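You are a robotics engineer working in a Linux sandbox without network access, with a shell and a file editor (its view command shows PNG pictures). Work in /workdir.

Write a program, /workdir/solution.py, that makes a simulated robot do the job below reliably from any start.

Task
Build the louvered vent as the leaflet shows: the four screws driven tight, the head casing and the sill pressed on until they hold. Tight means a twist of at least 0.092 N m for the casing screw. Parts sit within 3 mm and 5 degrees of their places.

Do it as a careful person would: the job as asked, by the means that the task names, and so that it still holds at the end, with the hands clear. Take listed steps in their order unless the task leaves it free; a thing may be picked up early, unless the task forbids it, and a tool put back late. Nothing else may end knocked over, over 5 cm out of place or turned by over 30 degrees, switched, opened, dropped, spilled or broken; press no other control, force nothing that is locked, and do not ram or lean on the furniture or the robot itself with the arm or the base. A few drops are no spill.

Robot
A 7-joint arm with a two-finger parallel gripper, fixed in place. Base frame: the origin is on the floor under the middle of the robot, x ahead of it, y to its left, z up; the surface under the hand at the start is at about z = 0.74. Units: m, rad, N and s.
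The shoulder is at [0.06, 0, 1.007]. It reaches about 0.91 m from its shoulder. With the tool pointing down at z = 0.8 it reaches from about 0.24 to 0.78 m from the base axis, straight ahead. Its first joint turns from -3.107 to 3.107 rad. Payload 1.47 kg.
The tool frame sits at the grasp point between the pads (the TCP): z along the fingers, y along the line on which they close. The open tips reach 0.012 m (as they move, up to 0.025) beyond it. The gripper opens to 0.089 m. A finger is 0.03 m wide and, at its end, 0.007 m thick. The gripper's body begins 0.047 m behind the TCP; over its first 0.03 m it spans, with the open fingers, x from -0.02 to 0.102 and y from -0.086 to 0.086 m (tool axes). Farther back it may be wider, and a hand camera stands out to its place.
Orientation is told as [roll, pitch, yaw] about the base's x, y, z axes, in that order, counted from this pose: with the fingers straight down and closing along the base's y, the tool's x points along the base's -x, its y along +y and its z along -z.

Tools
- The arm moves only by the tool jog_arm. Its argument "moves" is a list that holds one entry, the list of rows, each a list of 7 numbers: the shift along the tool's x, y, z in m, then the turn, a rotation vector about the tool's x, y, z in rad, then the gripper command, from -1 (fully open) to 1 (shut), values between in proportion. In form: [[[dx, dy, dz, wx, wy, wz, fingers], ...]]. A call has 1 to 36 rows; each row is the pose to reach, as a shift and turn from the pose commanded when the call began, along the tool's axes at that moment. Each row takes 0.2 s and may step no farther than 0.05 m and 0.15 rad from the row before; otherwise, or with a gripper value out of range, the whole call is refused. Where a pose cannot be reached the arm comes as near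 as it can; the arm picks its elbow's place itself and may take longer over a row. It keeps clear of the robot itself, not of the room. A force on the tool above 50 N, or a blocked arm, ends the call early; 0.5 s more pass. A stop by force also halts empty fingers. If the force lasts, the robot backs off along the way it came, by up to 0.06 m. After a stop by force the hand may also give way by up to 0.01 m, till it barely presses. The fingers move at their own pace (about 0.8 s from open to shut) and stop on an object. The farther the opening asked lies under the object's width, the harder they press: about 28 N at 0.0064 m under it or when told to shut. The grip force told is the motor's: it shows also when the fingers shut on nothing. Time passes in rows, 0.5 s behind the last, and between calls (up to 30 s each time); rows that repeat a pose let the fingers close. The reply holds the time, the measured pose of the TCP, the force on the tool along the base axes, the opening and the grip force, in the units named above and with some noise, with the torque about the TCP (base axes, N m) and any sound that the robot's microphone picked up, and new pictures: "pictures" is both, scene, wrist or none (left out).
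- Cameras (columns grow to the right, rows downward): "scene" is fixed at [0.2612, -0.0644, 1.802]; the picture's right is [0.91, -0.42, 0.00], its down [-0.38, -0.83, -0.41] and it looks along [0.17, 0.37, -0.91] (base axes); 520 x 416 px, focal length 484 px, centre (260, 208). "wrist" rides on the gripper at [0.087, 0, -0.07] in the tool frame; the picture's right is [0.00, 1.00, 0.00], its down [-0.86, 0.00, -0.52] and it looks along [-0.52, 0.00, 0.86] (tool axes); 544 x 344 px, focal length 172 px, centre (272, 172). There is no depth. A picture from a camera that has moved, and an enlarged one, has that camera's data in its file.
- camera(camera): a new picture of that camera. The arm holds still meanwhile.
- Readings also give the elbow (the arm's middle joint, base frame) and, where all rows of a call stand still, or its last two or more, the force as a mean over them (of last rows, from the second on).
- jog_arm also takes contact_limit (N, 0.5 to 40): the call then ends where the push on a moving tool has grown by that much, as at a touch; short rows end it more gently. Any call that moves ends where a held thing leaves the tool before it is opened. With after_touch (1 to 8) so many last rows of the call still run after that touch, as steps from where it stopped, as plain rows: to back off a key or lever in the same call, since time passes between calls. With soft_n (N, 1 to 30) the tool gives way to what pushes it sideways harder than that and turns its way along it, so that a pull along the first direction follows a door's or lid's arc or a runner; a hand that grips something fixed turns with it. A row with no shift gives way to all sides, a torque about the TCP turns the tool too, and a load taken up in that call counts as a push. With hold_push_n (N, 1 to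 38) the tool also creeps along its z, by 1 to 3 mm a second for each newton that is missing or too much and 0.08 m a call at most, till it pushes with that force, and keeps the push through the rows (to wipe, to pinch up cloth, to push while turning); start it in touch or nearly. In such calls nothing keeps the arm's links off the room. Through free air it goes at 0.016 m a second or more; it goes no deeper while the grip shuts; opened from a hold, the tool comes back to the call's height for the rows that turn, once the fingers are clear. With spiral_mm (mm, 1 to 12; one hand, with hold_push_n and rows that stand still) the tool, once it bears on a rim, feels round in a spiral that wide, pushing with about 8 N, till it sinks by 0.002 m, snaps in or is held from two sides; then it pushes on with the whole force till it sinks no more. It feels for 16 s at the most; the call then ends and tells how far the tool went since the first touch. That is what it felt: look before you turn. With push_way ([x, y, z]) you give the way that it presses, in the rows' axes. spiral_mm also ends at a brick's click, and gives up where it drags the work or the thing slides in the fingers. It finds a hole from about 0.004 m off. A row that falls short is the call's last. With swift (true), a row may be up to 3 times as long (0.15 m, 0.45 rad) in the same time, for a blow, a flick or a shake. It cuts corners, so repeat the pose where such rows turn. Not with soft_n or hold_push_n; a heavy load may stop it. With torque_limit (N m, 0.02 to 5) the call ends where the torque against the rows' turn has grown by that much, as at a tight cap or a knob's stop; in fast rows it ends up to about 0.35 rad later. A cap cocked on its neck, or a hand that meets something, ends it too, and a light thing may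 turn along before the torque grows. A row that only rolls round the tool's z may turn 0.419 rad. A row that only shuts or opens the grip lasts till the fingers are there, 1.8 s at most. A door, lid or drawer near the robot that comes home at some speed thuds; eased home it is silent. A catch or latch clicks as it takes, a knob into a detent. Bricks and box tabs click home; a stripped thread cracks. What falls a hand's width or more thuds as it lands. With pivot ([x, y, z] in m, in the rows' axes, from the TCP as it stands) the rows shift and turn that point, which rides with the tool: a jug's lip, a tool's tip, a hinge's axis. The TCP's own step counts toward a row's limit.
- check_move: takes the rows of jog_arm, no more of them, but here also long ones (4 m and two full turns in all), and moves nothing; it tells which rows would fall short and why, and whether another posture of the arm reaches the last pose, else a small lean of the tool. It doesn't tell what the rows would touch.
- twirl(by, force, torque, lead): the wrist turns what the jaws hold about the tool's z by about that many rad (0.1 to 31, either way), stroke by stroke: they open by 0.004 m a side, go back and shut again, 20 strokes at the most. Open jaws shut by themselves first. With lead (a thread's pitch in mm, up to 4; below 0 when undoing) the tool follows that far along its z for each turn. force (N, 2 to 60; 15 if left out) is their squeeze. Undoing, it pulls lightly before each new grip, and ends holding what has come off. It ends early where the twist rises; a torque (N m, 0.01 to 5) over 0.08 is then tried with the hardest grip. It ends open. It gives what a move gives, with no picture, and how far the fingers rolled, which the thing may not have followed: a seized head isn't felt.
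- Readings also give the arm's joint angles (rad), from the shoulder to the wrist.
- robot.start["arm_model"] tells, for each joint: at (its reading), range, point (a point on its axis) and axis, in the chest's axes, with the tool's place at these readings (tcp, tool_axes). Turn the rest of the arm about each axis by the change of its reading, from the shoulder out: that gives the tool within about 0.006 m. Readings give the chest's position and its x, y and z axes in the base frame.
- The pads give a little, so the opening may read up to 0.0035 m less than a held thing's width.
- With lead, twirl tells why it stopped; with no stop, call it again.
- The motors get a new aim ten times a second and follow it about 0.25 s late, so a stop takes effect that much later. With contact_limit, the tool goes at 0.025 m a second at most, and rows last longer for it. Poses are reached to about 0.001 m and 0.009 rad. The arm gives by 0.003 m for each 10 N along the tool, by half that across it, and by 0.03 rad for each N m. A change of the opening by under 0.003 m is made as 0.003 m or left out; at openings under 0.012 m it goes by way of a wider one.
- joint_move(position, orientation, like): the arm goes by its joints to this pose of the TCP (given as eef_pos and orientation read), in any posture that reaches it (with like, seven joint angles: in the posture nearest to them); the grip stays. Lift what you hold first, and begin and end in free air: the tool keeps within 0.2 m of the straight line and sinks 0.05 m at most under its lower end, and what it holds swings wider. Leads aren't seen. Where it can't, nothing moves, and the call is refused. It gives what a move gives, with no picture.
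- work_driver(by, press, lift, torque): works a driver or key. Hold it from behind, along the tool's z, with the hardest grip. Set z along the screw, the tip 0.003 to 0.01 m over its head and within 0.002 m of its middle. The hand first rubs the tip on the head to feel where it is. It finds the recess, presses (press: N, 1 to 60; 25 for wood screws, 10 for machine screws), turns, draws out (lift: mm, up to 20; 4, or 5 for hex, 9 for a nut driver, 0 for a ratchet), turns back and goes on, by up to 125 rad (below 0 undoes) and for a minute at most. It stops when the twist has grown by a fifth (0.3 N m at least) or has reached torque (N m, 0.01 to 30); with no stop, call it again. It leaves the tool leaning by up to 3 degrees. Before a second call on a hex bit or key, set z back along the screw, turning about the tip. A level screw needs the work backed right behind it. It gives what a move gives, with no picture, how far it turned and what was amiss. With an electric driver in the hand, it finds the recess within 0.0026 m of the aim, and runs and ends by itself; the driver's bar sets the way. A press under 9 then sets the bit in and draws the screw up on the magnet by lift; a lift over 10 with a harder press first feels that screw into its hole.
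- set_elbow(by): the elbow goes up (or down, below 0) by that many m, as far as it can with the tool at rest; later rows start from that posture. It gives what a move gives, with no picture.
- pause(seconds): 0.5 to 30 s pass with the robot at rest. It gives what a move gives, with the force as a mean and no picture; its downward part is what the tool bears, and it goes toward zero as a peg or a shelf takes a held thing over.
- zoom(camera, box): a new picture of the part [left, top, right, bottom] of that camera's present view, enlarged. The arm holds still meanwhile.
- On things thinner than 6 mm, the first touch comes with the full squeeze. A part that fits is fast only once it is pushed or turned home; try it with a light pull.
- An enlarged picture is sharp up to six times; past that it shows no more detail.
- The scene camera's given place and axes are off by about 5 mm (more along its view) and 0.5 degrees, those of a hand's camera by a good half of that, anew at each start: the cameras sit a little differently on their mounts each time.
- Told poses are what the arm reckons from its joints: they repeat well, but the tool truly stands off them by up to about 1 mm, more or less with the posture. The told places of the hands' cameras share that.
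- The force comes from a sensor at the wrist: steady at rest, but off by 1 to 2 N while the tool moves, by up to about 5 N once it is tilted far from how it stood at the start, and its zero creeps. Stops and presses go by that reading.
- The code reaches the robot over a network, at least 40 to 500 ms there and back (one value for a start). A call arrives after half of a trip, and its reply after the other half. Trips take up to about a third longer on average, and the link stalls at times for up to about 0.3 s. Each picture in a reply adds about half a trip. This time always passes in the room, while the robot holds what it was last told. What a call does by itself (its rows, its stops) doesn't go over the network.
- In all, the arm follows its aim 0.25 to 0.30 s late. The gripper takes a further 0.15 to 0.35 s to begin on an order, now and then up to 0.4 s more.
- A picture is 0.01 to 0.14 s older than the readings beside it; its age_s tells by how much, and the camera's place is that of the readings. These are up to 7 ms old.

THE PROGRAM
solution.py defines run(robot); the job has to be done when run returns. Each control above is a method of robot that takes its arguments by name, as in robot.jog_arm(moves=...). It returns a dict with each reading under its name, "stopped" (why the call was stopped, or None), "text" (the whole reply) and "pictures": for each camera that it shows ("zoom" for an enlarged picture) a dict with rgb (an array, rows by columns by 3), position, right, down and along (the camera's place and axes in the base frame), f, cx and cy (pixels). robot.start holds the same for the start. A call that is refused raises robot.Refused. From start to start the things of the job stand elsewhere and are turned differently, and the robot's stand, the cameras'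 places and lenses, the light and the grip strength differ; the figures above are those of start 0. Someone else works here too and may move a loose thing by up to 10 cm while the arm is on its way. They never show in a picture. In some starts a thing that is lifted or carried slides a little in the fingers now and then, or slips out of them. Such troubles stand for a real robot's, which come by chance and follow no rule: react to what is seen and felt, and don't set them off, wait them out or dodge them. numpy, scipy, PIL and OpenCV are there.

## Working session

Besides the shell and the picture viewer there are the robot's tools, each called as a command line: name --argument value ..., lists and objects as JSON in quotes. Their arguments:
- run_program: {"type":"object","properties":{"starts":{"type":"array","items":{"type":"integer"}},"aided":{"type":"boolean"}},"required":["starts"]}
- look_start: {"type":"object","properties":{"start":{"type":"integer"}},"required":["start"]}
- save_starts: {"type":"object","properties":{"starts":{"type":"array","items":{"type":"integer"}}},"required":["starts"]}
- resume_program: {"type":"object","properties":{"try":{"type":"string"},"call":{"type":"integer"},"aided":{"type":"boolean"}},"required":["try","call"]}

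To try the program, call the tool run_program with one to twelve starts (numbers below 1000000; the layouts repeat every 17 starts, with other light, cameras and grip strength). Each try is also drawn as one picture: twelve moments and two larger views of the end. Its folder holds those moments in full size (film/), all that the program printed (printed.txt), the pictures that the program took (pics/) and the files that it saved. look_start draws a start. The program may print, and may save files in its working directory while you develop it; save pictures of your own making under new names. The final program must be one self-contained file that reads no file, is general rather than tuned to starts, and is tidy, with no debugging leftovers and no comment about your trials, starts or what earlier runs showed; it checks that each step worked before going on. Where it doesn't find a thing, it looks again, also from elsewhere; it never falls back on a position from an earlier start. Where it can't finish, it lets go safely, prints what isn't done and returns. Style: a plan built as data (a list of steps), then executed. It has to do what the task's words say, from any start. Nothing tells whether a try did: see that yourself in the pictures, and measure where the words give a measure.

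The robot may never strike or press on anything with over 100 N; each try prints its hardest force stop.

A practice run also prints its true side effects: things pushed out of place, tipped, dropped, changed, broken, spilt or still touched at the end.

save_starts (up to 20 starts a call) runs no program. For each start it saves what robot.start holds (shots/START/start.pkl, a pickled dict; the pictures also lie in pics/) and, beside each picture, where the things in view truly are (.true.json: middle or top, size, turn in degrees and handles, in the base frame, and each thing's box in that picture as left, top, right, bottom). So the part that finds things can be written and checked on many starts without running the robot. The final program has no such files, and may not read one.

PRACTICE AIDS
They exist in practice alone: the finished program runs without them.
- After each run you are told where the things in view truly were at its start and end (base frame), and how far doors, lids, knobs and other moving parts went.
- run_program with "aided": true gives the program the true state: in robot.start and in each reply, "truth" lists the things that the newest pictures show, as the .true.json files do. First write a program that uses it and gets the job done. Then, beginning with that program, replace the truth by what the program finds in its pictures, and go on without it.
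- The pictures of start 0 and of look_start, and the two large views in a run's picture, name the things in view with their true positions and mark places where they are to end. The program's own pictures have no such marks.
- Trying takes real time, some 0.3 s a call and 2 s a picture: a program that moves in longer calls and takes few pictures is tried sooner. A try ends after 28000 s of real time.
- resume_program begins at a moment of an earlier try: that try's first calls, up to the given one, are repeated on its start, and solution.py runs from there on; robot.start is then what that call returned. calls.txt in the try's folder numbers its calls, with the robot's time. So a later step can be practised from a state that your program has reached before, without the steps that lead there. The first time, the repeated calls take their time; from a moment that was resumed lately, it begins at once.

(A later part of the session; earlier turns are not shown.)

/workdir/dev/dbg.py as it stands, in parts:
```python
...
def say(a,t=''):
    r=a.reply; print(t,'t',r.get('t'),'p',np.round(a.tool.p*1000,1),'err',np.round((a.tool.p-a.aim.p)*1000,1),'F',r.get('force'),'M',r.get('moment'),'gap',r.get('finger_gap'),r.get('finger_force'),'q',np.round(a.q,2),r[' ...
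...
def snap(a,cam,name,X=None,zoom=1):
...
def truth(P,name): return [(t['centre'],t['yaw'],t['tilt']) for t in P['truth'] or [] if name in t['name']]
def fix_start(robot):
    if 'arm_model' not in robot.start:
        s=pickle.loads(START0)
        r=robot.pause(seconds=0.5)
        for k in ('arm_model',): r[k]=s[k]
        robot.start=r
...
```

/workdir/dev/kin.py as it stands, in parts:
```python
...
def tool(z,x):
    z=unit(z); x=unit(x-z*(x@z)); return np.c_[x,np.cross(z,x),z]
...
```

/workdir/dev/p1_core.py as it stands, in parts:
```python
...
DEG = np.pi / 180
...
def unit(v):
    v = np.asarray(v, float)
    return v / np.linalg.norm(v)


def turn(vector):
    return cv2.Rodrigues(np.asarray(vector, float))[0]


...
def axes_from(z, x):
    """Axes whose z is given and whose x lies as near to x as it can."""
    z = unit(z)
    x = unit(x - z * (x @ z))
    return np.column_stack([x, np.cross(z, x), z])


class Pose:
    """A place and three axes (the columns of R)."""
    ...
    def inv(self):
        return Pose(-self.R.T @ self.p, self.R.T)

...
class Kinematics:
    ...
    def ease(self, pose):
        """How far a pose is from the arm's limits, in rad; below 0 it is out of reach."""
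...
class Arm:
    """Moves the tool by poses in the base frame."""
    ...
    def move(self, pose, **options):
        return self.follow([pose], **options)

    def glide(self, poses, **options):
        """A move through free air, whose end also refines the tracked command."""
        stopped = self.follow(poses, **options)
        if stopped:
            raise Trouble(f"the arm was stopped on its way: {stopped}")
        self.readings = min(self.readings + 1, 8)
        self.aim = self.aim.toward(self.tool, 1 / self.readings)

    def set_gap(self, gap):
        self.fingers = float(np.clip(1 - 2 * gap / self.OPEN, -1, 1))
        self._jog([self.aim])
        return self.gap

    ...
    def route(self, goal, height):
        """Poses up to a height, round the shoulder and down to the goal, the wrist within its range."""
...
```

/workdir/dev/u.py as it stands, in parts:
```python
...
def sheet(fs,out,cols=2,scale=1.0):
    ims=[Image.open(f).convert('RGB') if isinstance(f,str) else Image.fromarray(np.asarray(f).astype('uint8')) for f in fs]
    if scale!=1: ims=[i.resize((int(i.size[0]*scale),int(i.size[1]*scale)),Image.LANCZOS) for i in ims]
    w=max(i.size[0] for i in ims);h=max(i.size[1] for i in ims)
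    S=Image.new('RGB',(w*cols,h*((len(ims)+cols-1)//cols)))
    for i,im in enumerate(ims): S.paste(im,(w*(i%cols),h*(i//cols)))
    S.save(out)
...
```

```bash
cd /workdir; cat dev/dbg.py; cat dev/e11.py; cat dev/sh.py; cat dev/u.py; cat dev/t2.py; cat dev/t4.py
```

```text
import pickle, time
from PIL import Image
def say(a,t=''):
    r=a.reply; print(t,'t',r.get('t'),'p',np.round(a.tool.p*1000,1),'err',np.round((a.tool.p-a.aim.p)*1000,1),'F',r.get('force'),'M',r.get('moment'),'gap',r.get('finger_gap'),r.get('finger_force'),'q',np.round(a.q,2),r['stopped'] or '',[l for l in r['text'].split('\n') if 'sound' in l or 'hear' in l or 'microph' in l] or '')
def proj(P,X):
    d=np.asarray(X,float)-P['position']
    z=d@P['along']
    return np.stack([P['cx']+P['f']*(d@P['right'])/z,P['cy']+P['f']*(d@P['down'])/z],-1)
def snap(a,cam,name,X=None,zoom=1):
    r=a.robot.camera(camera=cam); P=r['pictures'][cam]
    if X is not None:
        u,v=proj(P,np.asarray(X,float)); h,w=P['rgb'].shape[:2]
        x,y=w/2/zoom,h/2/zoom
        u=np.clip(u,x,w-x); v=np.clip(v,y,h-y)
        r=a.robot.zoom(camera=cam,box=[float(b) for b in (u-x,v-y,u+x,v+y)]); P=r['pictures']['zoom']
    P=dict(P); P['p']=a.tool.p; P['R']=a.tool.R; P['truth']=r.get('truth')
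    pickle.dump(P,open(name+'.pkl','wb')); Image.fromarray(P['rgb']).save(name+'.png'); return P
def truth(P,name): return [(t['centre'],t['yaw'],t['tilt']) for t in P['truth'] or [] if name in t['name']]
def fix_start(robot):
    if 'arm_model' not in robot.start:
        s=pickle.loads(START0)
        r=robot.pause(seconds=0.5)
        for k in ('arm_model',): r[k]=s[k]
        robot.start=r
START0=b'\x80\x04\x95q\x03\x00\x00\x00\x00\x00\x00}\x94\x8c\tarm_model\x94}\x94(\x8c\x02at\x94]\x94(G?\xf5\xd0\xb0\xf2{\xb2\xffG?\xb4I\x12\x98\x88\xf8bG?\x8b\xdf\x8fG0@:G?\xfa\x16|\xae\xa7G\xd8G\xbfL\x82\x16\xc6\x15"\xa7G?\xf6\xed\xef\xc7\xa3\x98 G\xbf\xfc;\x83\xcf,\xf9]e\x8c\x05range\x94]\x94(]\x94(G\xc0\x08oD\x91)\x88\x90G@\x08oD\x91)\x88\x90e]\x94(G\xc0\x002V\xff\xc1\x15\xdfG@\x00y\xd5\xe4\xa3\x83\'e]\x94(G\xc0\x08oD\x91)\x88\x90G@\x08oD\x91)\x88\x90e]\x94(G\xbf\xaa\xce\xee\x0f<\xb3\xe5G@\tE\xbc\x01\xa3n/e]\x94(G\xc0\x08oD\x91)\x88\x90G@\x08oD\x91)\x88\x90e]\x94(G\xbf\xfa\x87i\xec,\xe4eG@\x08\xda\x80If{_e]\x94(G\xc0\x08oD\x91)\x88\x90G@\x08oD\x91)\x88\x90ee\x8c\x05point\x94]\x94(]\x94(G?\xae\xb8Q\xeb\x85\x1e\xb8G\x00\x00\x00\x00\x00\x00\x00\x00G\x00\x00\x00\x00\x00\x00\x00\x00e]\x94(G?\xae\xb8Q\xeb\x85\x1e\xb8G\x00\x00\x00\x00\x00\x00\x00\x00G\x00\x00\x00\x00\x00\x00\x00\x00e]\x94(G?\xb0\x96\xbb\x98\xc7\xe2\x82G?\x97>\xab6z\x0f\x91G?\xd2\xb1\xc42\xcaW\xa8e]\x94(G?\xb3&\x17\xc1\xbd\xa5\x12G?\xb2\xf87\xb4\xa23\x9cG?\xd2l\xf4\x1f!-we]\x94(G?\xc23\x9c\x0e\xbe\xdf\xa4G?\xda\xb6\xae}Vl\xf4G?\xd4N\xa4\xa8\xc1T\xcae]\x94(G?\xc23\x9c\x0e\xbe\xdf\xa4G?\xda\xb6\xae}Vl\xf4G?\xd4N\xa4\xa8\xc1T\xcae]\x94(G?\xc4\x12\x05\xbc\x01\xa3nG?\xdf{J#9\xc0\xecG?\xcc/\x83{J#:ee\x8c\x04axis\x94]\x94(]\x94(G\x00\x00\x00\x00\x00\x00\x00\x00G\x00\x00\x00\x00\x00\x00\x00\x00G?\xf0\x00\x00\x00\x00\x00\x00e]\x94(G\xbf\xefP\xb0\xf2{\xb2\xffG?\xcaW\xa7\x86\xc2&\x81G\x00\x00\x00\x00\x00\x00\x00\x00e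]\x94(G?\x90\xb0\xf2{\xb2\xfe\xc5G?\xb3\xd7\n=p\xa3\xd7G?\xef\xe6\x9a\xd4,<\x9fe]\x94(G\xbf\xeff\xcfA\xf2\x12\xd7G?\xc8\xa3\xd7\n=p\xa4G?R\x05\xbc\x01\xa3n/e]\x94(G?\xc8bM\xd2\xf1\xa9\xfcG?\xef\x19\xce\x07_o\xd2G\xbf\xc1\xb7\x17X\xe2\x19ee]\x94(G\xbf\xeff\xcfA\xf2\x12\xd7G?\xc8\xa0\x90-\xe0\r\x1bG?*6\xe2\xeb\x1cC-e]\x94(G\xbf:6\xe2\xeb\x1cC-G\xbfR\x05\xbc\x01\xa3n/G\xbf\xf0\x00\x00\x00\x00\x00\x00ee\x8c\x06slides\x94]\x94(\x89\x89\x89\x89\x89\x89\x89e\x8c\x03tcp\x94]\x94(G?\xc4\x12\x05\xbc\x01\xa3nG?\xdfx\x03F\xdc]dG?\xb2\x05\xbc\x01\xa3n/e\x8c\ttool_axes\x94]\x94(]\x94(G\xbf\xf0\x00\x00\x00\x00\x00\x00G\xbf\x1a6\xe2\xeb\x1cC-G?:6\xe2\xeb\x1cC-e]\x94(G\xbf\x1a6\xe2\xeb\x1cC-G?\xf0\x00\x00\x00\x00\x00\x00G\xbfR\x05\xbc\x01\xa3n/e]\x94(G\xbf:6\xe2\xeb\x1cC-G\xbfR\x05\xbc\x01\xa3n/G\xbf\xf0\x00\x00\x00\x00\x00\x00eeus.'
U=np.array([1,-1,0])/2**.5; V=np.array([1,1,0])/2**.5
F=Pose(np.array([0.4635,0.4635,0.7889])+U*(-0.00012)+V*(-0.0007),np.c_[U,V,Z]); ZT=0.7388
def run(robot):
    fix_start(robot); a=Arm(robot); a.fingers=1.0
    H=F@np.array([0.105,-0.074,0.013])
    tip=np.array([0.1253522,0.00020501,0.14925553]); H=H-np.array([0.0004,0.0004,0])
    h=lambda: np.round(F.R.T@(a.tool@tip-H)*1000,1)
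    s=lambda t:print(t,h(),a.force,a.reply['moment'],a.reply['stopped'],'click' in a.reply['text'])
    s('start')
    for i in range(3):
        a.move(a.aim+0.001*Z); s('up')
    for i in range(8):
        a.move(Pose(a.aim.p,turn(Z*0.015)@a.aim.R)); s('back')
    for i in range(6):
        a.move(a.aim+0.002*Z); s('up')
    P=snap(a,'wrist','e',H+0.005*Z,6); print(truth(P,'screw'))
import sys; sys.path.insert(0,'/workdir/dev')
from u import *
import os
run=sys.argv[1]; cols=int(sys.argv[2]); names=sys.argv[3:]
d=sorted(glob.glob(f'/workdir/runs/{int(run):03d}_*'))[0]
fs=[]
for n in names: fs+=sorted(glob.glob(f'{d}/{n}.png'))
print([os.path.basename(f) for f in fs])
sheet(fs,'/workdir/pics/a.png',cols,float(os.environ.get('S',1)))
from PIL import Image
import numpy as np, pickle, json, glob
def sheet(fs,out,cols=2,scale=1.0):
    ims=[Image.open(f).convert('RGB') if isinstance(f,str) else Image.fromarray(np.asarray(f).astype('uint8')) for f in fs]
    if scale!=1: ims=[i.resize((int(i.size[0]*scale),int(i.size[1]*scale)),Image.LANCZOS) for i in ims]
    w=max(i.size[0] for i in ims);h=max(i.size[1] for i in ims)
    S=Image.new('RGB',(w*cols,h*((len(ims)+cols-1)//cols)))
    for i,im in enumerate(ims): S.paste(im,(w*(i%cols),h*(i//cols)))
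    S.save(out)
import cv2
def grid(im,o2,res,step=0.01):
    im=im.copy(); h,w=im.shape[:2]
    for i in range(-160,161):
        x=(i*step-o2[0])/res+(w-1)/2
        if 0<=x<w: cv2.line(im,(int(round(x)),0),(int(round(x)),12),(255,0,0),1); cv2.putText(im,str(int(round(i*step*1000))),(int(x)+2,24),0,0.4,(255,0,0),1)
    for i in range(-200,201):
        y=-(i*step-o2[1])/res+(h-1)/2
        if 0<=y<h: cv2.line(im,(0,int(round(y))),(12,int(round(y))),(255,0,0),1); cv2.putText(im,str(int(round(i*step*1000))),(14,int(y)+4),0,0.4,(255,0,0),1)
    return im
import sys; sys.path.insert(0,'/workdir/dev')
from base0 import *
import glob, cv2
from scipy import ndimage as ni
from scipy.optimize import least_squares
C=np.array([0.4635,0.4635,0.0]); U=np.array([1,-1,0])/2**.5; V=np.array([1,1,0])/2**.5; Z=np.array([0,0,1.])
W=lambda u,v,z:C+u*U+v*V+z*Z
H=[W(u,v,0.79) for u in (-0.108,0.108) for v in (-0.072,0.072)]
def ortho(P,o,ex,ey,nx,ny,res):
    gx,gy=np.meshgrid((np.arange(nx)-(nx-1)/2)*res,(np.arange(ny)-(ny-1)/2)*res)
    X=o+gx[...,None]*ex+gy[...,None]*ey
    uv=(proj(P,X)-OFF).astype(np.float32)
    return cv2.remap(P['rgb'],uv[...,0],uv[...,1],cv2.INTER_LINEAR),X
OFF=0.5
def hole(P,h):
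    im,X=ortho(P,h,U,-V,241,241,0.0001)
    g=im.astype(float).mean(2)
    yy,xx=np.mgrid[-35:36,-35:36]; r=np.hypot(xx,yy)
    k=(r<17)/(r<17).sum()-((r>24)&(r<34))/((r>24)&(r<34)).sum()
    s=cv2.filter2D(np.log(g+10),-1,k)
    y,x=np.unravel_index(s[35:-35,35:-35].argmin(),(171,171)); y+=35;x+=35
    for _ in range(2):
        p=g[y-35:y+36,x-35:x+36]; bg=np.median(p[(r>25)&(r<34)]); fg=np.median(p[r<12])
        w=np.clip((bg-p)/(bg-fg)*2-0.5,0,1)*(r<28)
        cx,cy=(w*xx).sum()/w.sum(),(w*yy).sum()/w.sum()
    return proj(P,h+U*(x+cx-120)*1e-4-V*(y+cy-120)*1e-4),2*np.sqrt(w.sum()/np.pi)*0.1,fg/bg
def fixcam(P,d):
    A=np.c_[P['right'],P['down'],P['along']]
    Q=dict(P); Q['position']=P['position']+A@d[:3]; B=A@rv(d[3:6]); Q['right'],Q['down'],Q['along']=B.T
    if len(d)>6: Q['f']=P['f']*(1+d[6])
    return Q
if __name__=='__main__':
    obs=[]
    for f in sorted(glob.glob('runs/006_start0/k?_[0-3].pkl')):
        P=pickle.load(open(f,'rb')); j=int(f[-5])
        uv,d,c=hole(P,H[j]); obs.append((P,j,uv,f[-8:-4],d,c))
    for nd in (6,7):
      def res(x):
        o=[]
        for P,j,uv,*_ in obs:
            Q=fixcam(P,x[:nd]); X=x[nd+3*j:nd+3+3*j]
            o+=list((proj(Q,X)-uv)/P['f']*((X-Q['position'])@Q['along'])*1000)
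        return np.array(o)
      s=least_squares(res,np.r_[np.zeros(nd),np.ravel(H)],loss='soft_l1',f_scale=0.3)
      print(np.round(s.x[:nd]*1000,2)); X=s.x[nd:].reshape(4,3)-C; print(np.round(np.c_[X@U,X@V,X[:,2]]*1000,2))
      if nd==6:
        np.save('dev/cal0.npy',s.x)
        for o,r in zip(obs,s.fun.reshape(-1,2)): print(o[3],np.round(o[4:],2),np.round(r,2))
      print(s.fun.std())
import sys; sys.path.insert(0,'/workdir/dev')
from t2 import *
import t2
H=[W(u,v,0.79) for u in (-0.105,0.105) for v in (-0.074,0.074)]
d0=np.array([3.4,3.9,-2,1.87,-1.03,-1.09])/1000
obs=[]
for f in sorted(glob.glob('runs/00[67]_start0/k?_[0-3].pkl')):
    P=pickle.load(open(f,'rb')); j=int(f[-5])
    uv,d,c=hole(fixcam(P,d0),H[j])
    if c<0.5 and 3.8<d<4.5: obs.append((P,j,uv,f[7]+f[-8:-4],d,c))
nd=6
def res(x):
    o=[]
    for P,j,uv,*_ in obs:
        Q=fixcam(P,x[:nd]); X=x[nd+3*j:nd+3+3*j]
        o+=list((proj(Q,X)-uv)/P['f']*((X-Q['position'])@Q['along'])*1000)
    return np.array(o)
s=least_squares(res,np.r_[np.zeros(nd),np.ravel(H)],loss='soft_l1',f_scale=0.3)
print(np.round(s.x[:nd]*1000,2)); X=s.x[nd:].reshape(4,3)-C; print(np.round(np.c_[X@U,X@V,X[:,2]]*1000,2))
np.save('dev/cal0.npy',s.x)
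print(' | '.join(f'{o[3]} {r[0]:.2f} {r[1]:.2f}' for o,r in zip(obs,s.fun.reshape(-1,2))))
print(s.fun.std())
d=s.x[:6]
from u import sheet
def grid(im,o2,res,step=0.01):
    im=im.copy(); h,w=im.shape[:2]
    for i in range(-60,61):
        x=(i*step-o2[0])/res+(w-1)/2
        if 0<=x<w: cv2.line(im,(int(round(x)),0),(int(round(x)),12),(255,255,0),1); cv2.putText(im,str(int(round(i*step*1000))),(int(x)+2,24),0,0.4,(255,255,0),1)
    for i in range(-100,101):
        y=-(i*step-o2[1])/res+(h-1)/2
        if 0<=y<h: cv2.line(im,(0,int(round(y))),(12,int(round(y))),(255,255,0),1); cv2.putText(im,str(int(round(i*step*1000))),(14,int(y)+4),0,0.4,(255,255,0),1)
    return im
ims=[]
for n,u in [('g4_0',-0.11),('g4_1',-0.03),('g5_0',0.04),('g5_1',0.11)]:
    P=fixcam(pickle.load(open(f'runs/007_start0/{n}.pkl','rb')),d)
    im,_=ortho(P,W(u,0.0595,0.767),U,-Z,1200,620,0.0001)
    im=(255*(im/255.)**0.6).astype('uint8')
    ims.append(grid(im,(u,0.767),0.0001))
sheet([ims[0],ims[3]],'pics/a.png',1)
```

View /workdir/start0/pics/000_scene.png

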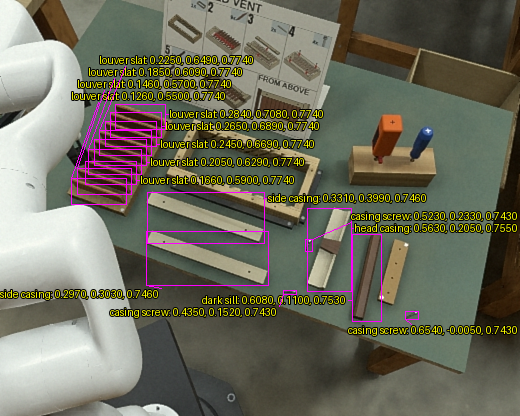

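View /workdir/start0/pics/000_wrist.png

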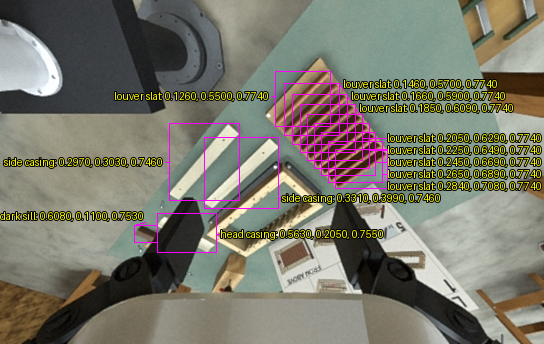

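```bash
cd /workdir; ls shots/0 shots/0/pics; python3 -c "
import json
t=json.load(open('shots/0/pics/000_scene.true.json'))
print(type(t))
for x in (t if isinstance(t,list) else t['things']): print(x)
" | cut -c1-330; python3 - <<'E'
import sys; sys.path.insert(0,'dev')
from u import *
fs=[f'shots/{i}/pics/000_scene.png' for i in range(17)]
sheet(fs[:9],'pics/a.png',3,1.0); sheet(fs[9:],'pics/b.png',3,1.0)
E
```

```text
shots/0:
pics
start.pkl

shots/0/pics:
000_scene.json
000_scene.png
000_scene.true.json
000_wrist.json
000_wrist.png
000_wrist.true.json
<class 'dict'>
{'name': 'louver slat', 'centre': [0.126, 0.55, 0.774], 'size': [0.007, 0.131, 0.058], 'yaw': 45.0, 'tilt': 0, 'foot_top_z': [0.745, 0.803], 'box': [71, 178, 126, 204]}
{'name': 'louver slat', 'centre': [0.146, 0.57, 0.774], 'size': [0.007, 0.131, 0.058], 'yaw': 45.0, 'tilt': 0, 'foot_top_z': [0.745, 0.803], 'box': [77, 168, 131, 194]}
{'name': 'louver slat', 'centre': [0.166, 0.59, 0.774], 'size': [0.007, 0.131, 0.058], 'yaw': 45.0, 'tilt': 0, 'foot_top_z': [0.745, 0.803], 'box': [85, 161, 136, 184]}
{'name': 'louver slat', 'centre': [0.185, 0.609, 0.774], 'size': [0.007, 0.131, 0.058], 'yaw': 45.0, 'tilt': 0, 'foot_top_z': [0.745, 0.803], 'box': [88, 149, 141, 174]}
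{'name': 'louver slat', 'centre': [0.205, 0.629, 0.774], 'size': [0.007, 0.131, 0.058], 'yaw': 45.0, 'tilt': 0, 'foot_top_z': [0.745, 0.803], 'box': [94, 139, 146, 165]}
{'name': 'louver slat', 'centre': [0.225, 0.649, 0.774], 'size': [0.007, 0.131, 0.058], 'yaw': 45.0, 'tilt': 0, 'foot_top_z': [0.745, 0.803], 'box': [99, 130, 151, 155]}
{'name': 'louver slat', 'centre': [0.245, 0.669, 0.774], 'size': [0.007, 0.131, 0.058], 'yaw': 45.0, 'tilt': 0, 'foot_top_z': [0.745, 0.803], 'box': [105, 121, 156, 146]}
{'name': 'louver slat', 'centre': [0.265, 0.689, 0.774], 'size': [0.007, 0.131, 0.058], 'yaw': 45.0, 'tilt': 0, 'foot_top_z': [0.745, 0.803], 'box': [110, 112, 161, 137]}
{'name': 'louver slat', 'centre': [0.284, 0.708, 0.774], 'size': [0.007, 0.131, 0.058], 'yaw': 45.0, 'tilt': 0, 'foot_top_z': [0.745, 0.803], 'box': [115, 104, 165, 129]}
{'name': 'side casing', 'centre': [0.297, 0.303, 0.746], 'size': [0.287, 0.032, 0.013], 'yaw': -45.0, 'tilt': 0, 'foot_top_z': [0.74, 0.753], 'box': [146, 231, 268, 285]}
{'name': 'side casing', 'centre': [0.331, 0.399, 0.746], 'size': [0.287, 0.032, 0.013], 'yaw': 135.0, 'tilt': 0, 'foot_top_z': [0.74, 0.753], 'box': [147, 192, 264, 243]}
{'name': 'head casing', 'centre': [0.563, 0.205, 0.755], 'size': [0.041, 0.196, 0.03], 'yaw': -46.0, 'tilt': 0, 'foot_top_z': [0.74, 0.77], 'box': [307, 208, 351, 291]}
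{'name': 'dark sill', 'centre': [0.608, 0.11, 0.753], 'size': [0.023, 0.196, 0.027], 'yaw': 138.0, 'tilt': 0, 'foot_top_z': [0.74, 0.767], 'box': [352, 234, 381, 321]}
{'name': 'casing screw', 'centre': [0.435, 0.152, 0.743], 'size': [0.009, 0.009, 0.028], 'yaw': -135.0, 'tilt': 84, 'foot_top_z': [0.736, 0.75], 'box': [283, 290, 296, 294]}
{'name': 'casing screw', 'centre': [0.523, 0.233, 0.743], 'size': [0.009, 0.009, 0.028], 'yaw': 155.0, 'tilt': 84, 'foot_top_z': [0.736, 0.75], 'box': [305, 239, 312, 251]}
{'name': 'casing screw', 'centre': [0.654, -0.005, 0.743], 'size': [0.009, 0.009, 0.028], 'yaw': -93.0, 'tilt': 84, 'foot_top_z': [0.736, 0.751], 'box': [405, 311, 418, 319]}
```

View /workdir/pics/a.png

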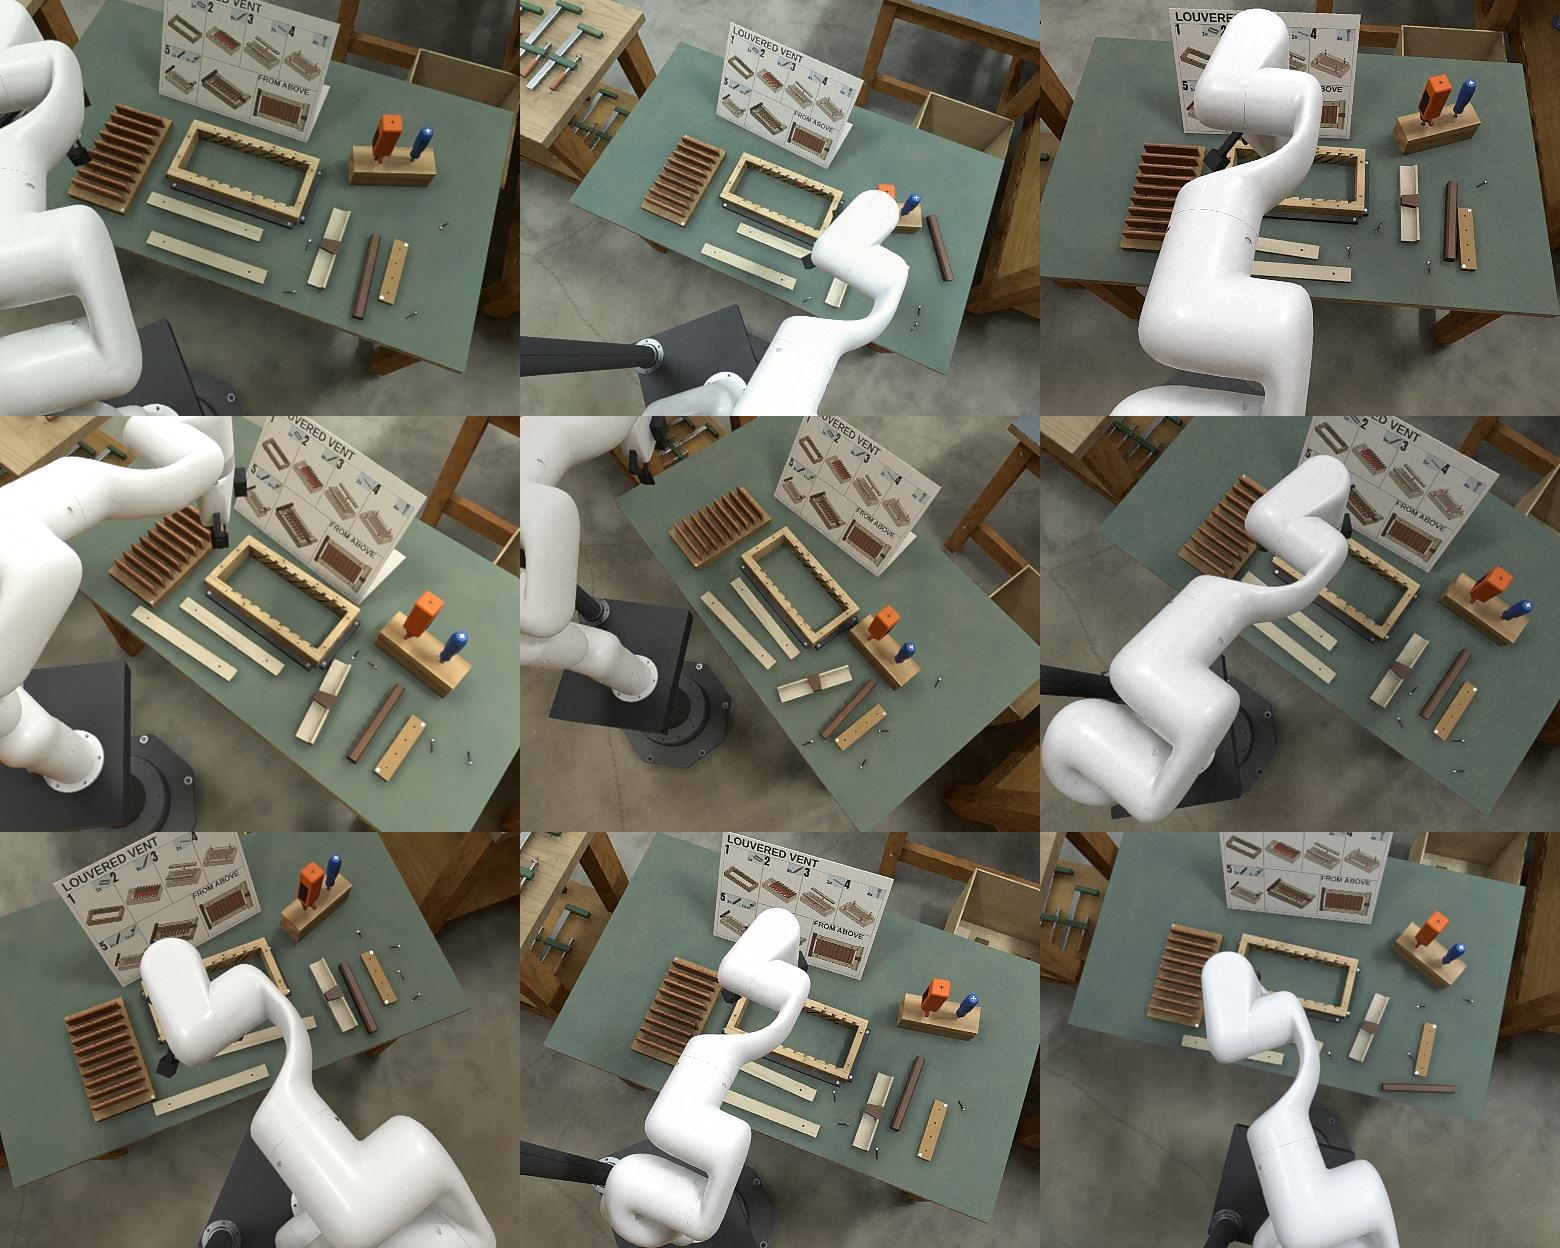

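View /workdir/pics/b.png

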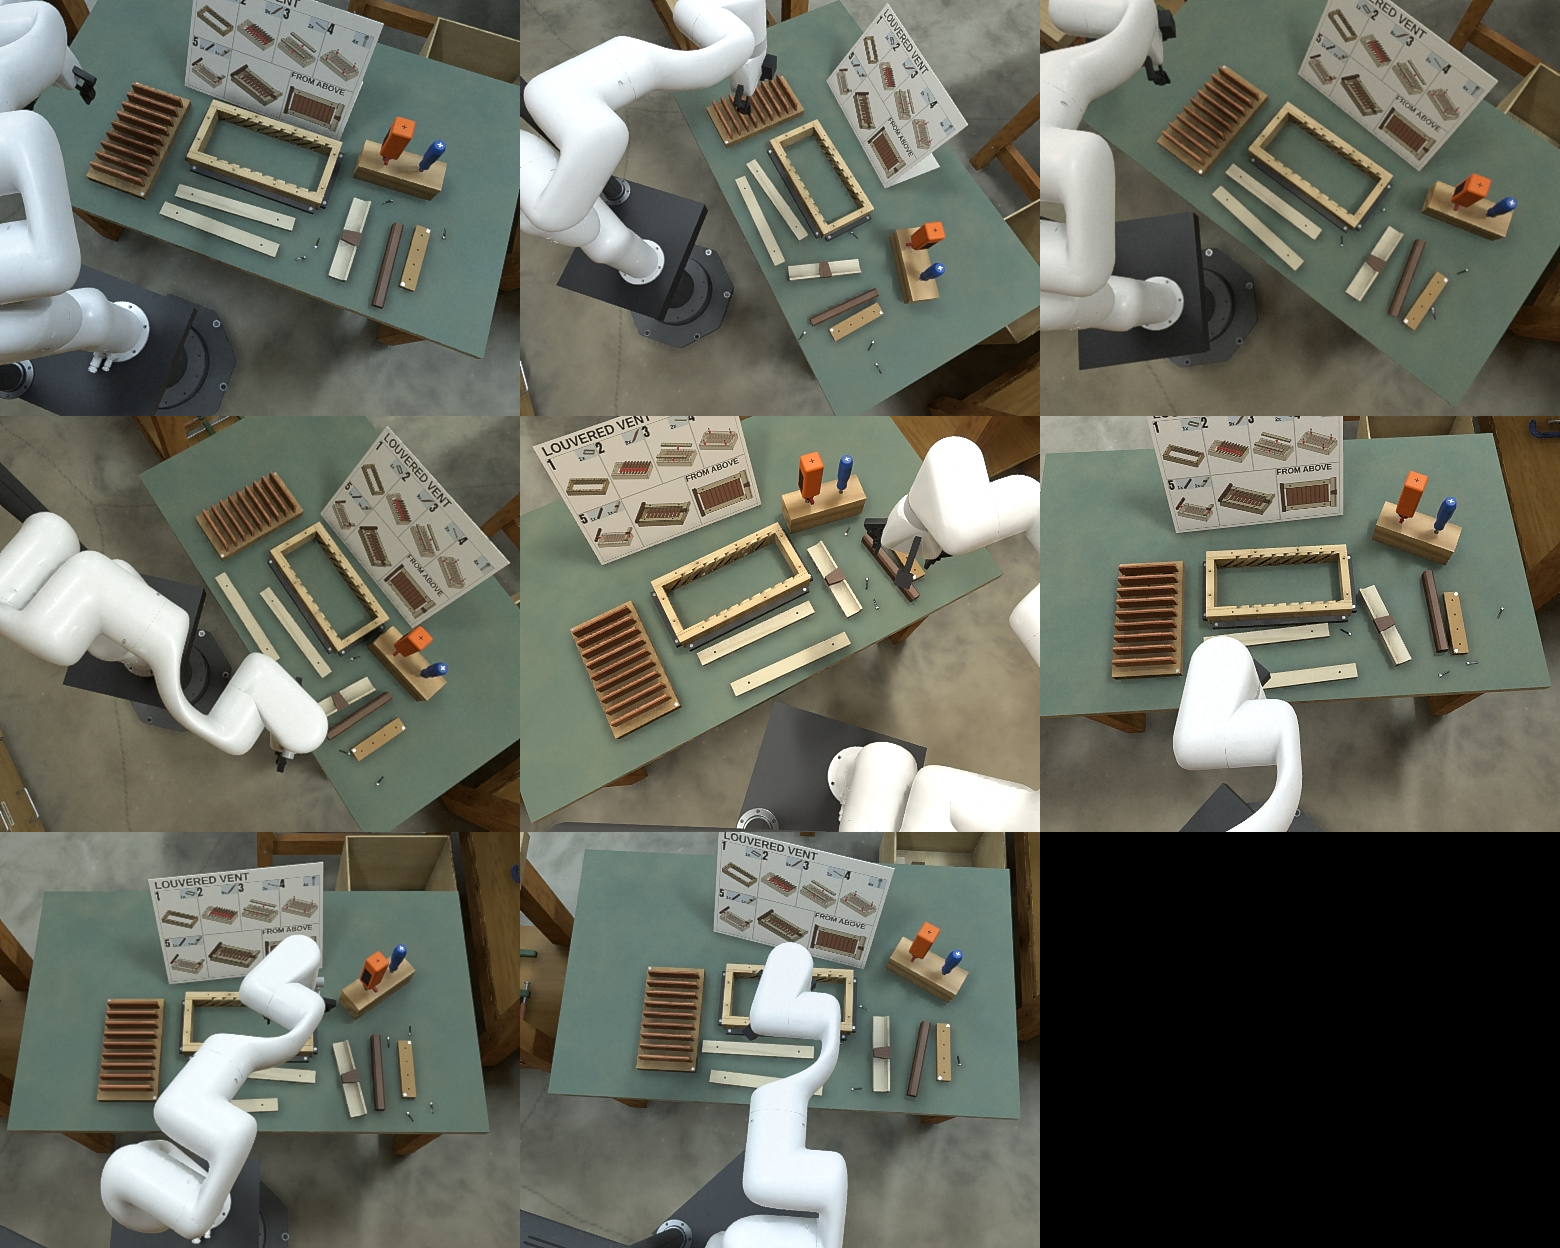

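```bash
cd /workdir; python3 - <<'E'
import json,pickle,numpy as np,cv2
t=json.load(open('shots/0/pics/000_scene.true.json')); print(t.keys()); print({k:v for k,v in t.items() if k!='things'})
for i in range(17):
    T={}
    for c in ('scene','wrist'):
        for x in json.load(open(f'shots/{i}/pics/000_{c}.true.json'))['things']: T[(x['name'],tuple(x['centre']))]=x
    T=list(T.values())
    sl=[x for x in T if 'slat' in x['name']]
    s=pickle.load(open(f'shots/{i}/start.pkl','rb'))
    y=np.radians(sl[0]['yaw']); V=np.array([np.cos(y),np.sin(y),0]); 
    if V@sl[0]['centre']<0: V=-V
    U=np.cross(V,[0,0,1]); c=np.array([x['centre'] for x in sl]); 
    C=(np.mean(c@U)+0.3)*U+((c@V).min()+0.177)*V
    f=lambda p:'(%d,%d)'%tuple(np.round([(np.array(p)-C)@U*1000,(np.array(p)-C)@V*1000]))
    P=s['pictures']['scene']; im=P['rgb'].astype(float)
    m=(im[...,0]>170)&(im[...,1]<0.6*im[...,0])&(im[...,2]<0.4*im[...,0])
    n,l,st,ce=cv2.connectedComponentsWithStats(m.astype('uint8')); j=1+st[1:,4].argmax(); u,v=ce[j]
    d=np.array(P['along'])+np.array(P['right'])*(u-P['cx'])/P['f']+np.array(P['down'])*(v-P['cy'])/P['f']; p=np.array(P['position'])+d*(0.955-P['position'][2])/d[2]
    print(i,len(sl),'C',np.round(C[:2],3),'yaw',round(np.degrees(np.arctan2(U[1],U[0]))),'sh',f([0.06,0,0]),round(s['chest position'][2],3),'drv',f(p),st[j,4],' '.join(x['name'].split()[-1][:2]+x['name'][0]+f(x['centre'])+'%d'%((x['yaw']-np.degrees(np.arctan2(U[1],U[0]))+90)%360-90) for x in T if 'slat' not in x['name']))
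E
```

```text
dict_keys(['time_s', 'things'])
{'time_s': 0.0}
0 9 C [0.463 0.463] yaw -45 sh (42,-613) 1.007 drv (291,116) 266 cas(-4,-231)0 cas(-48,-139)180 cah(253,-112)-1 sid(352,-147)183 scc(200,-240)-90 scc(205,-120)200 scc(466,-196)-47
1 9 C [0.392 0.463] yaw -45 sh (92,-562) 1.007 drv (266,51) 52 cas(-2,-229)2 cas(64,-132)181 cah(256,-135)1 sid(484,50)31 scc(307,-113)230 scc(189,-247)-53 scc(484,-193)-19
2 9 C [0.534 0.392] yaw -45 sh (-58,-613) 1.007 drv (303,157) 244 cas(0,-223)0 cas(-74,-165)-5 cah(276,-36)0 sid(371,-74)-5 scc(319,-190)203 scc(454,32)145 frv(0,0)0
3 9 C [0.534 0.322] yaw -45 sh (-108,-563) 1.007 drv (297,80) 368 cas(-110,-224)4 cas(-37,-142)1 cah(224,-134)11 sid(338,-103)2 scc(257,5)112 scc(529,-41)58 scc(456,-69)7
4 9 C [0.464 0.322] yaw -45 sh (-58,-513) 1.007 drv (244,48) 261 cas(-3,-214)6 cas(14,-133)0 cah(247,-139)161 sid(351,-111)8
5 9 C [0.498 0.357] yaw -45 sh (-58,-562) 1.007 drv (285,128) 308 cas(-20,-221)-2 cas(-65,-152)-3 cah(244,-113)0 sid(353,-75)0 scc(490,-229)105 frv(0,0)0 lev(-51,221)4
6 9 C [0.428 0.428] yaw -45 sh (42,-563) 1.007 drv (288,113) 252 cas(-97,-230)-2 cas(62,-152)-5 cah(275,-117)2 sid(332,-146)-1 frv(0,0)0
7 9 C [0.464 0.322] yaw -45 sh (-58,-513) 1.007 drv (286,145) 262 cas(0,-223)0 cas(-39,-135)-3 cah(255,-125)0 sid(320,-50)-2 frv(-1,0)0 sce(285,153)10 lev(-107,283)3
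8 9 C [0.605 0.15 ] yaw -90 sh (150,-545) 1.007 drv (316,160) 248 cas(-120,-239)182 cas(-20,-155)-9 cah(239,-90)-10 sid(406,-224)101 scc(373,-144)252 scc(153,-194)237 frv(0,0)0
9 9 C [ 0.555 -0.15 ] yaw -90 sh (-150,-495) 1.007 drv (269,71) 301 cas(-35,-209)-1 cas(-21,-146)3 cah(254,-125)0 sid(351,-153)182 scc(456,-34)24
10 9 C [0.463 0.392] yaw -45 sh (-8,-562) 1.007 drv (310,88) 260 cas(32,-216)-3 cas(-3,-143)6 cah(248,-123)-21 sid(359,-125)-4 frv(0,0)0
11 9 C [0.498 0.286] yaw -45 sh (-108,-512) 1.007 drv (326,117) 324 cas(-31,-220)-5 cas(-40,-143)0 cah(257,-115)2 sid(339,-97)14 frv(1,0)0
12 9 C [0.498 0.286] yaw -45 sh (-108,-512) 1.007 drv (238,53) 301 cas(-48,-230)0 cas(57,-141)3 cah(273,-147)-4 sid(329,-125)0 scc(124,-246)259 sce(243,42)8 scc(326,56)8
13 9 C [0.392 0.392] yaw -45 sh (42,-512) 1.007 drv (240,88) 303 cas(35,-231)-3 cas(-2,-129)-1 cah(223,-99)0 sid(358,-133)6 scc(281,-196)9 scc(288,-143)-52 sce(248,87)-10
14 9 C [0.569 0.428] yaw -45 sh (-58,-663) 1.007 drv (298,118) 260 cas(21,-224)4 cas(-33,-125)4 cah(239,-112)199 sid(361,-84)2 scc(516,-96)-51 scc(362,-233)-45 scc(430,-212)73
15 9 C [ 0.505 -0.1  ] yaw -90 sh (-100,-445) 1.007 drv (314,76) 222 cas(-68,-216)3 cas(28,-126)-5 cah(257,-142)11 sid(330,-125)0 scc(405,-238)219 scc(461,-216)-15 scc(365,-42)-20
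16 9 C [0.499 0.428] yaw -45 sh (-8,-613) 1.007 drv (325,115) 216 cas(-44,-219)-4 cas(-71,-134)0 cah(246,-128)1 sid(342,-137)-11 scc(185,-222)-59 frv(0,0)0 sce(318,116)-27
```

```bash
cd /workdir; cat > dev/e12.py <<'E'
U=np.array([1,-1,0])/2**.5; V=np.array([1,1,0])/2**.5
F=Pose(np.array([0.4635,0.4635,0.7889])+U*(-0.00012)+V*(-0.0007),np.c_[U,V,Z]); ZT=0.7388
def run(robot):
    fix_start(robot); a=Arm(robot)
    d=unit(-U-Z)
    for k,beta,off in [(0,20,0),(1,20,0.001),(2,20,-0.002),(8,20,0)]:
        S=Pose(F@np.array([-0.3,-0.177+0.028*k,0.013]),axes_from(-Z,-U))
        G=Pose((0,0,0.013),turn(Y*beta*DEG))@Pose((0,0,-0.025))
        T=S@G
        print('ease',a.model.ease(T))
        a.set_gap(0.018)
        a.glide(a.route(T+0.05*Z,0.92)); say(a,'pre')
        P=snap(a,'wrist',f's{k}a',S@np.array([0.0655,0,0]),3)
        a.move(T,contact_limit=4); say(a,'down')
        a.set_gap(0); say(a,'grip')
        a.move(T+0.07*Z); say(a,'lift')
        P=snap(a,'wrist',f's{k}b',a.tool@(G.inv()@np.array([0.0655,0,0])),3)
        M=Pose(F@np.array([0.02365+0.028*(k-4),off,0]),axes_from(d,V))
        at=lambda depth:(M+d*(depth-0.058))@G
        print('ease',a.model.ease(at(0)))
        a.glide(a.route(at(-0.02),0.92)); say(a,'over')
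        P=snap(a,'wrist',f's{k}c',M@np.array([0.0655,0,0]),3)
        a.move(at(-0.005)); say(a,'near')
        a.move(at(0.028 if k<8 else 0.022),contact_limit=4); say(a,'in'); print('depth',(M.inv()@a.tool@G.inv()).p+[0,0,.058])
        P=snap(a,'wrist',f's{k}d',M@np.array([0.0655,0,0]),3)
        a.set_gap(0.0135); say(a,'open')
        P=snap(a,'wrist',f's{k}e',M@np.array([0.0655,0,0]),3)
        a.move(at(-0.02)); say(a,'out')
        P=snap(a,'wrist',f's{k}f',M@np.array([0.0655,0,0]),1.5); print([t for t in truth(P,'slat') if t[2]>5])
E
cat dev/p1_core.py dev/dbg.py dev/e12.py > solution.py
```

```text
(no output)
```

run_program --starts '[0]' --aided true

```text
start 0: the program ran to its end; ended at 118 s after 88 calls; force stops 0; side effects: none; picture: runs/018_start0/film.png
truly, at the start (base frame, m): louver slat middle [0.126, 0.55, 0.774], turned 45.0 degrees; louver slat middle [0.146, 0.57, 0.774], turned 45.0 degrees; louver slat middle [0.166, 0.59, 0.774], turned 45.0 degrees; louver slat middle [0.185, 0.609, 0.774], turned 45.0 degrees; louver slat middle [0.205, 0.629, 0.774], turned 45.0 degrees; louver slat middle [0.225, 0.649, 0.774], turned 45.0 degrees; louver slat middle [0.245, 0.669, 0.774], turned 45.0 degrees; louver slat middle [0.265, 0.689, 0.774], turned 45.0 degrees; louver slat middle [0.284, 0.708, 0.774], turned 45.0 degrees; side casing middle [0.297, 0.303, 0.746], turned -45.0 degrees; side casing middle [0.331, 0.399, 0.746], turned 135.0 degrees; head casing middle [0.563, 0.205, 0.755], turned -46.0 degrees; dark sill middle [0.608, 0.11, 0.753], turned 138.0 degrees; casing screw middle [0.435, 0.152, 0.743], turned -135.0 degrees; casing screw middle [0.523, 0.233, 0.743], turned 155.0 degrees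; casing screw middle [0.654, -0.005, 0.743], turned -93.0 degrees
truly, at the end (base frame, m): louver slat middle [0.384, 0.542, 0.767], turned -45.0 degrees; louver slat middle [0.404, 0.522, 0.767], turned -45.0 degrees; louver slat middle [0.423, 0.502, 0.767], turned -45.0 degrees; louver slat middle [0.185, 0.609, 0.774], turned 45.0 degrees; louver slat middle [0.205, 0.629, 0.774], turned 45.0 degrees; louver slat middle [0.225, 0.649, 0.774], turned 45.0 degrees; louver slat middle [0.245, 0.669, 0.774], turned 45.0 degrees; louver slat middle [0.265, 0.689, 0.774], turned 45.0 degrees; louver slat middle [0.542, 0.384, 0.767], turned -45.0 degrees; side casing middle [0.297, 0.303, 0.746], turned -45.0 degrees; side casing middle [0.331, 0.399, 0.746], turned 135.0 degrees; head casing middle [0.563, 0.205, 0.755], turned -46.0 degrees; dark sill middle [0.608, 0.11, 0.753], turned 138.0 degrees; casing screw middle [0.654, -0.005, 0.743], turned -93.0 degrees; electric cross screwdriver middle [0.75, 0.338, 0.899], turned -26.0 degrees; tool block middle [0.788, 0.32, 0.775], turned -26.0 degrees
0.0068 27.5 q [ 0.78  0.52 -0.23  1.86  1.25  0.99 -0.92]  
near t 77.4 p [469.7 441.6 841.3] err [ 0.4 -0.2  0.4] F [1.7, 0.8, -1.7] M [0.09, 0.2, 0.17] gap 0.0068 28.9 q [ 0.78  0.53 -0.22  1.87  1.27  0.96 -0.93]  
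in t 79.6 p [453.3 458.2 818.5] err [ 0.5 -0.1  1. ] F [3.9, 2.9, -0.4] M [0.16, 0.27, 0.14] gap 0.0068 28.0 q [ 0.83  0.57 -0.21  1.88  1.35  0.92 -0.98]  
depth [ 0.00033859 -0.0004601   0.02701263]
open t 82.5 p [452.6 458.4 818. ] err [-0.2  0.1  0.5] F [1.8, 1.0, -1.7] M [0.11, 0.23, 0.19] gap 0.0128 0.0 q [ 0.83  0.57 -0.22  1.87  1.33  0.93 -0.96]  
out t 84.8 p [476.6 434.  851.2] err [-0.2 -0.3 -0.3] F [1.7, 0.8, -1.6] M [0.11, 0.22, 0.18] gap 0.0128 0.0 q [ 0.79  0.52 -0.25  1.85  1.25  1.   -0.92]  
[([0.384, 0.542, 0.767], -45.0, 46), ([0.404, 0.522, 0.767], -45.0, 46), ([0.423, 0.502, 0.767], -45.0, 46)]
ease 0.32034708750764296
pre t 92.7 p [289.2 702.2 862.4] err [-0.8 -0.2  0. ] F [0.4, 0.1, 0.6] M [-0.01, 0.04, 0.01] gap 0.018 0.0 q [ 1.2   1.04 -0.1   0.81  0.44  1.2  -1.34]  
down t 96.6 p [289.1 702.1 811.7] err [-1.  -0.3 -0.7] F [0.1, 0.1, 0.1] M [0.0, 0.01, 0.0] gap 0.018 0.1 q [ 1.23  1.1  -0.13  0.86  0.5   1.11 -1.39]  
grip t 98.1 p [289.5 702.1 811.8] err [-0.6 -0.3 -0.6] F [0.4, 0.2, 0.1] M [0.03, 0.01, 0.02] gap 0.0072 28.4 q [ 1.23  1.1  -0.13  0.86  0.5   1.1  -1.39]  
lift t 99.5 p [289.6 702.7 881.6] err [-0.5  0.3 -0.8] F [0.4, -0.1, -0.1] M [0.02, 0.05, 0.0] gap 0.0072 27.5 q [ 1.21  1.04 -0.13  0.75  0.46  1.25 -1.33]  
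ease 0.9263985110033031
over t 107.0 p [597.4 317.2 852.1] err [0.3 0.3 0.5] F [1.4, 0.5, -1.8] M [0.13, 0.18, 0.12] gap 0.0068 27.9 q [ 0.48  0.72 -0.29  1.54  1.11  1.27 -0.95]  
near t 109.1 p [589.7 323.9 841.9] err [ 0.2 -0.5  1. ] F [1.5, 0.7, -2.0] M [0.13, 0.19, 0.15] gap 0.0068 27.9 q [ 0.5   0.71 -0.28  1.57  1.12  1.24 -0.96]  
in t 111.1 p [575.4 338.2 822.2] err [-0.6  0.3  0.4] F [1.5, 1.7, -0.9] M [0.17, 0.31, 0.15] gap 0.0072 28.1 q [ 0.52  0.72 -0.25  1.61  1.15  1.19 -0.99]  
depth [-0.0002422  -0.00079927  0.02219404]
open t 113.6 p [575.5 338.  822.2] err [-0.5  0.1  0.4] F [2.1, 0.8, -1.7] M [0.12, 0.26, 0.22] gap 0.0128 0.0 q [ 0.52  0.72 -0.25  1.61  1.15  1.19 -0.99]  
out t 116.5 p [596.1 317.9 851.6] err [-0.9  1.   0.1] F [1.6, 0.8, -1.8] M [0.14, 0.21, 0.16] gap 0.0128 0.0 q [ 0.47  0.71 -0.27  1.54  1.1   1.27 -0.94]  
[([0.384, 0.542, 0.767], -45.0, 46), ([0.404, 0.522, 0.767], -45.0, 46), ([0.423, 0.502, 0.767], -45.0, 46), ([0.542, 0.384, 0.767], -45.0, 46)]
```

```bash
cd /workdir; S=0.9 python3 dev/sh.py 18 3 's2?' 's8[abf]'; grep -E "^(in|depth)" runs/018_start0/printed.txt | cut -c1-150
```

```text
['s2a.png', 's2b.png', 's2c.png', 's2d.png', 's2e.png', 's2f.png', 's8a.png', 's8b.png', 's8f.png']
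in t 21.4 p [414.  500.1 817.3] err [-0.6  0.8 -0.2] F [2.0, 1.5, -1.5] M [0.11, 0.22, 0.17] gap 0.0068 27.6 q [ 0.9   0.56 -0.16  1.89  1.39  0.83 -0
depth [ 0.00010415 -0.00060207  0.02892277]
in t 50.6 p [434.1 481.1 817.2] err [-1.1  0.9 -0.3] F [0.9, 1.0, -0.1] M [0.08, 0.31, 0.17] gap 0.0072 28.0 q [ 0.85  0.57 -0.16  1.88  1.35  0.87 -0
depth [-0.00012552 -0.00079916  0.02924847]
in t 79.6 p [453.3 458.2 818.5] err [ 0.5 -0.1  1. ] F [3.9, 2.9, -0.4] M [0.16, 0.27, 0.14] gap 0.0068 28.0 q [ 0.83  0.57 -0.21  1.88  1.35  0.92 -0
depth [ 0.00033859 -0.0004601   0.02701263]
in t 111.1 p [575.4 338.2 822.2] err [-0.6  0.3  0.4] F [1.5, 1.7, -0.9] M [0.17, 0.31, 0.15] gap 0.0072 28.1 q [ 0.52  0.72 -0.25  1.61  1.15  1.19 -
depth [-0.0002422  -0.00079927  0.02219404]
```

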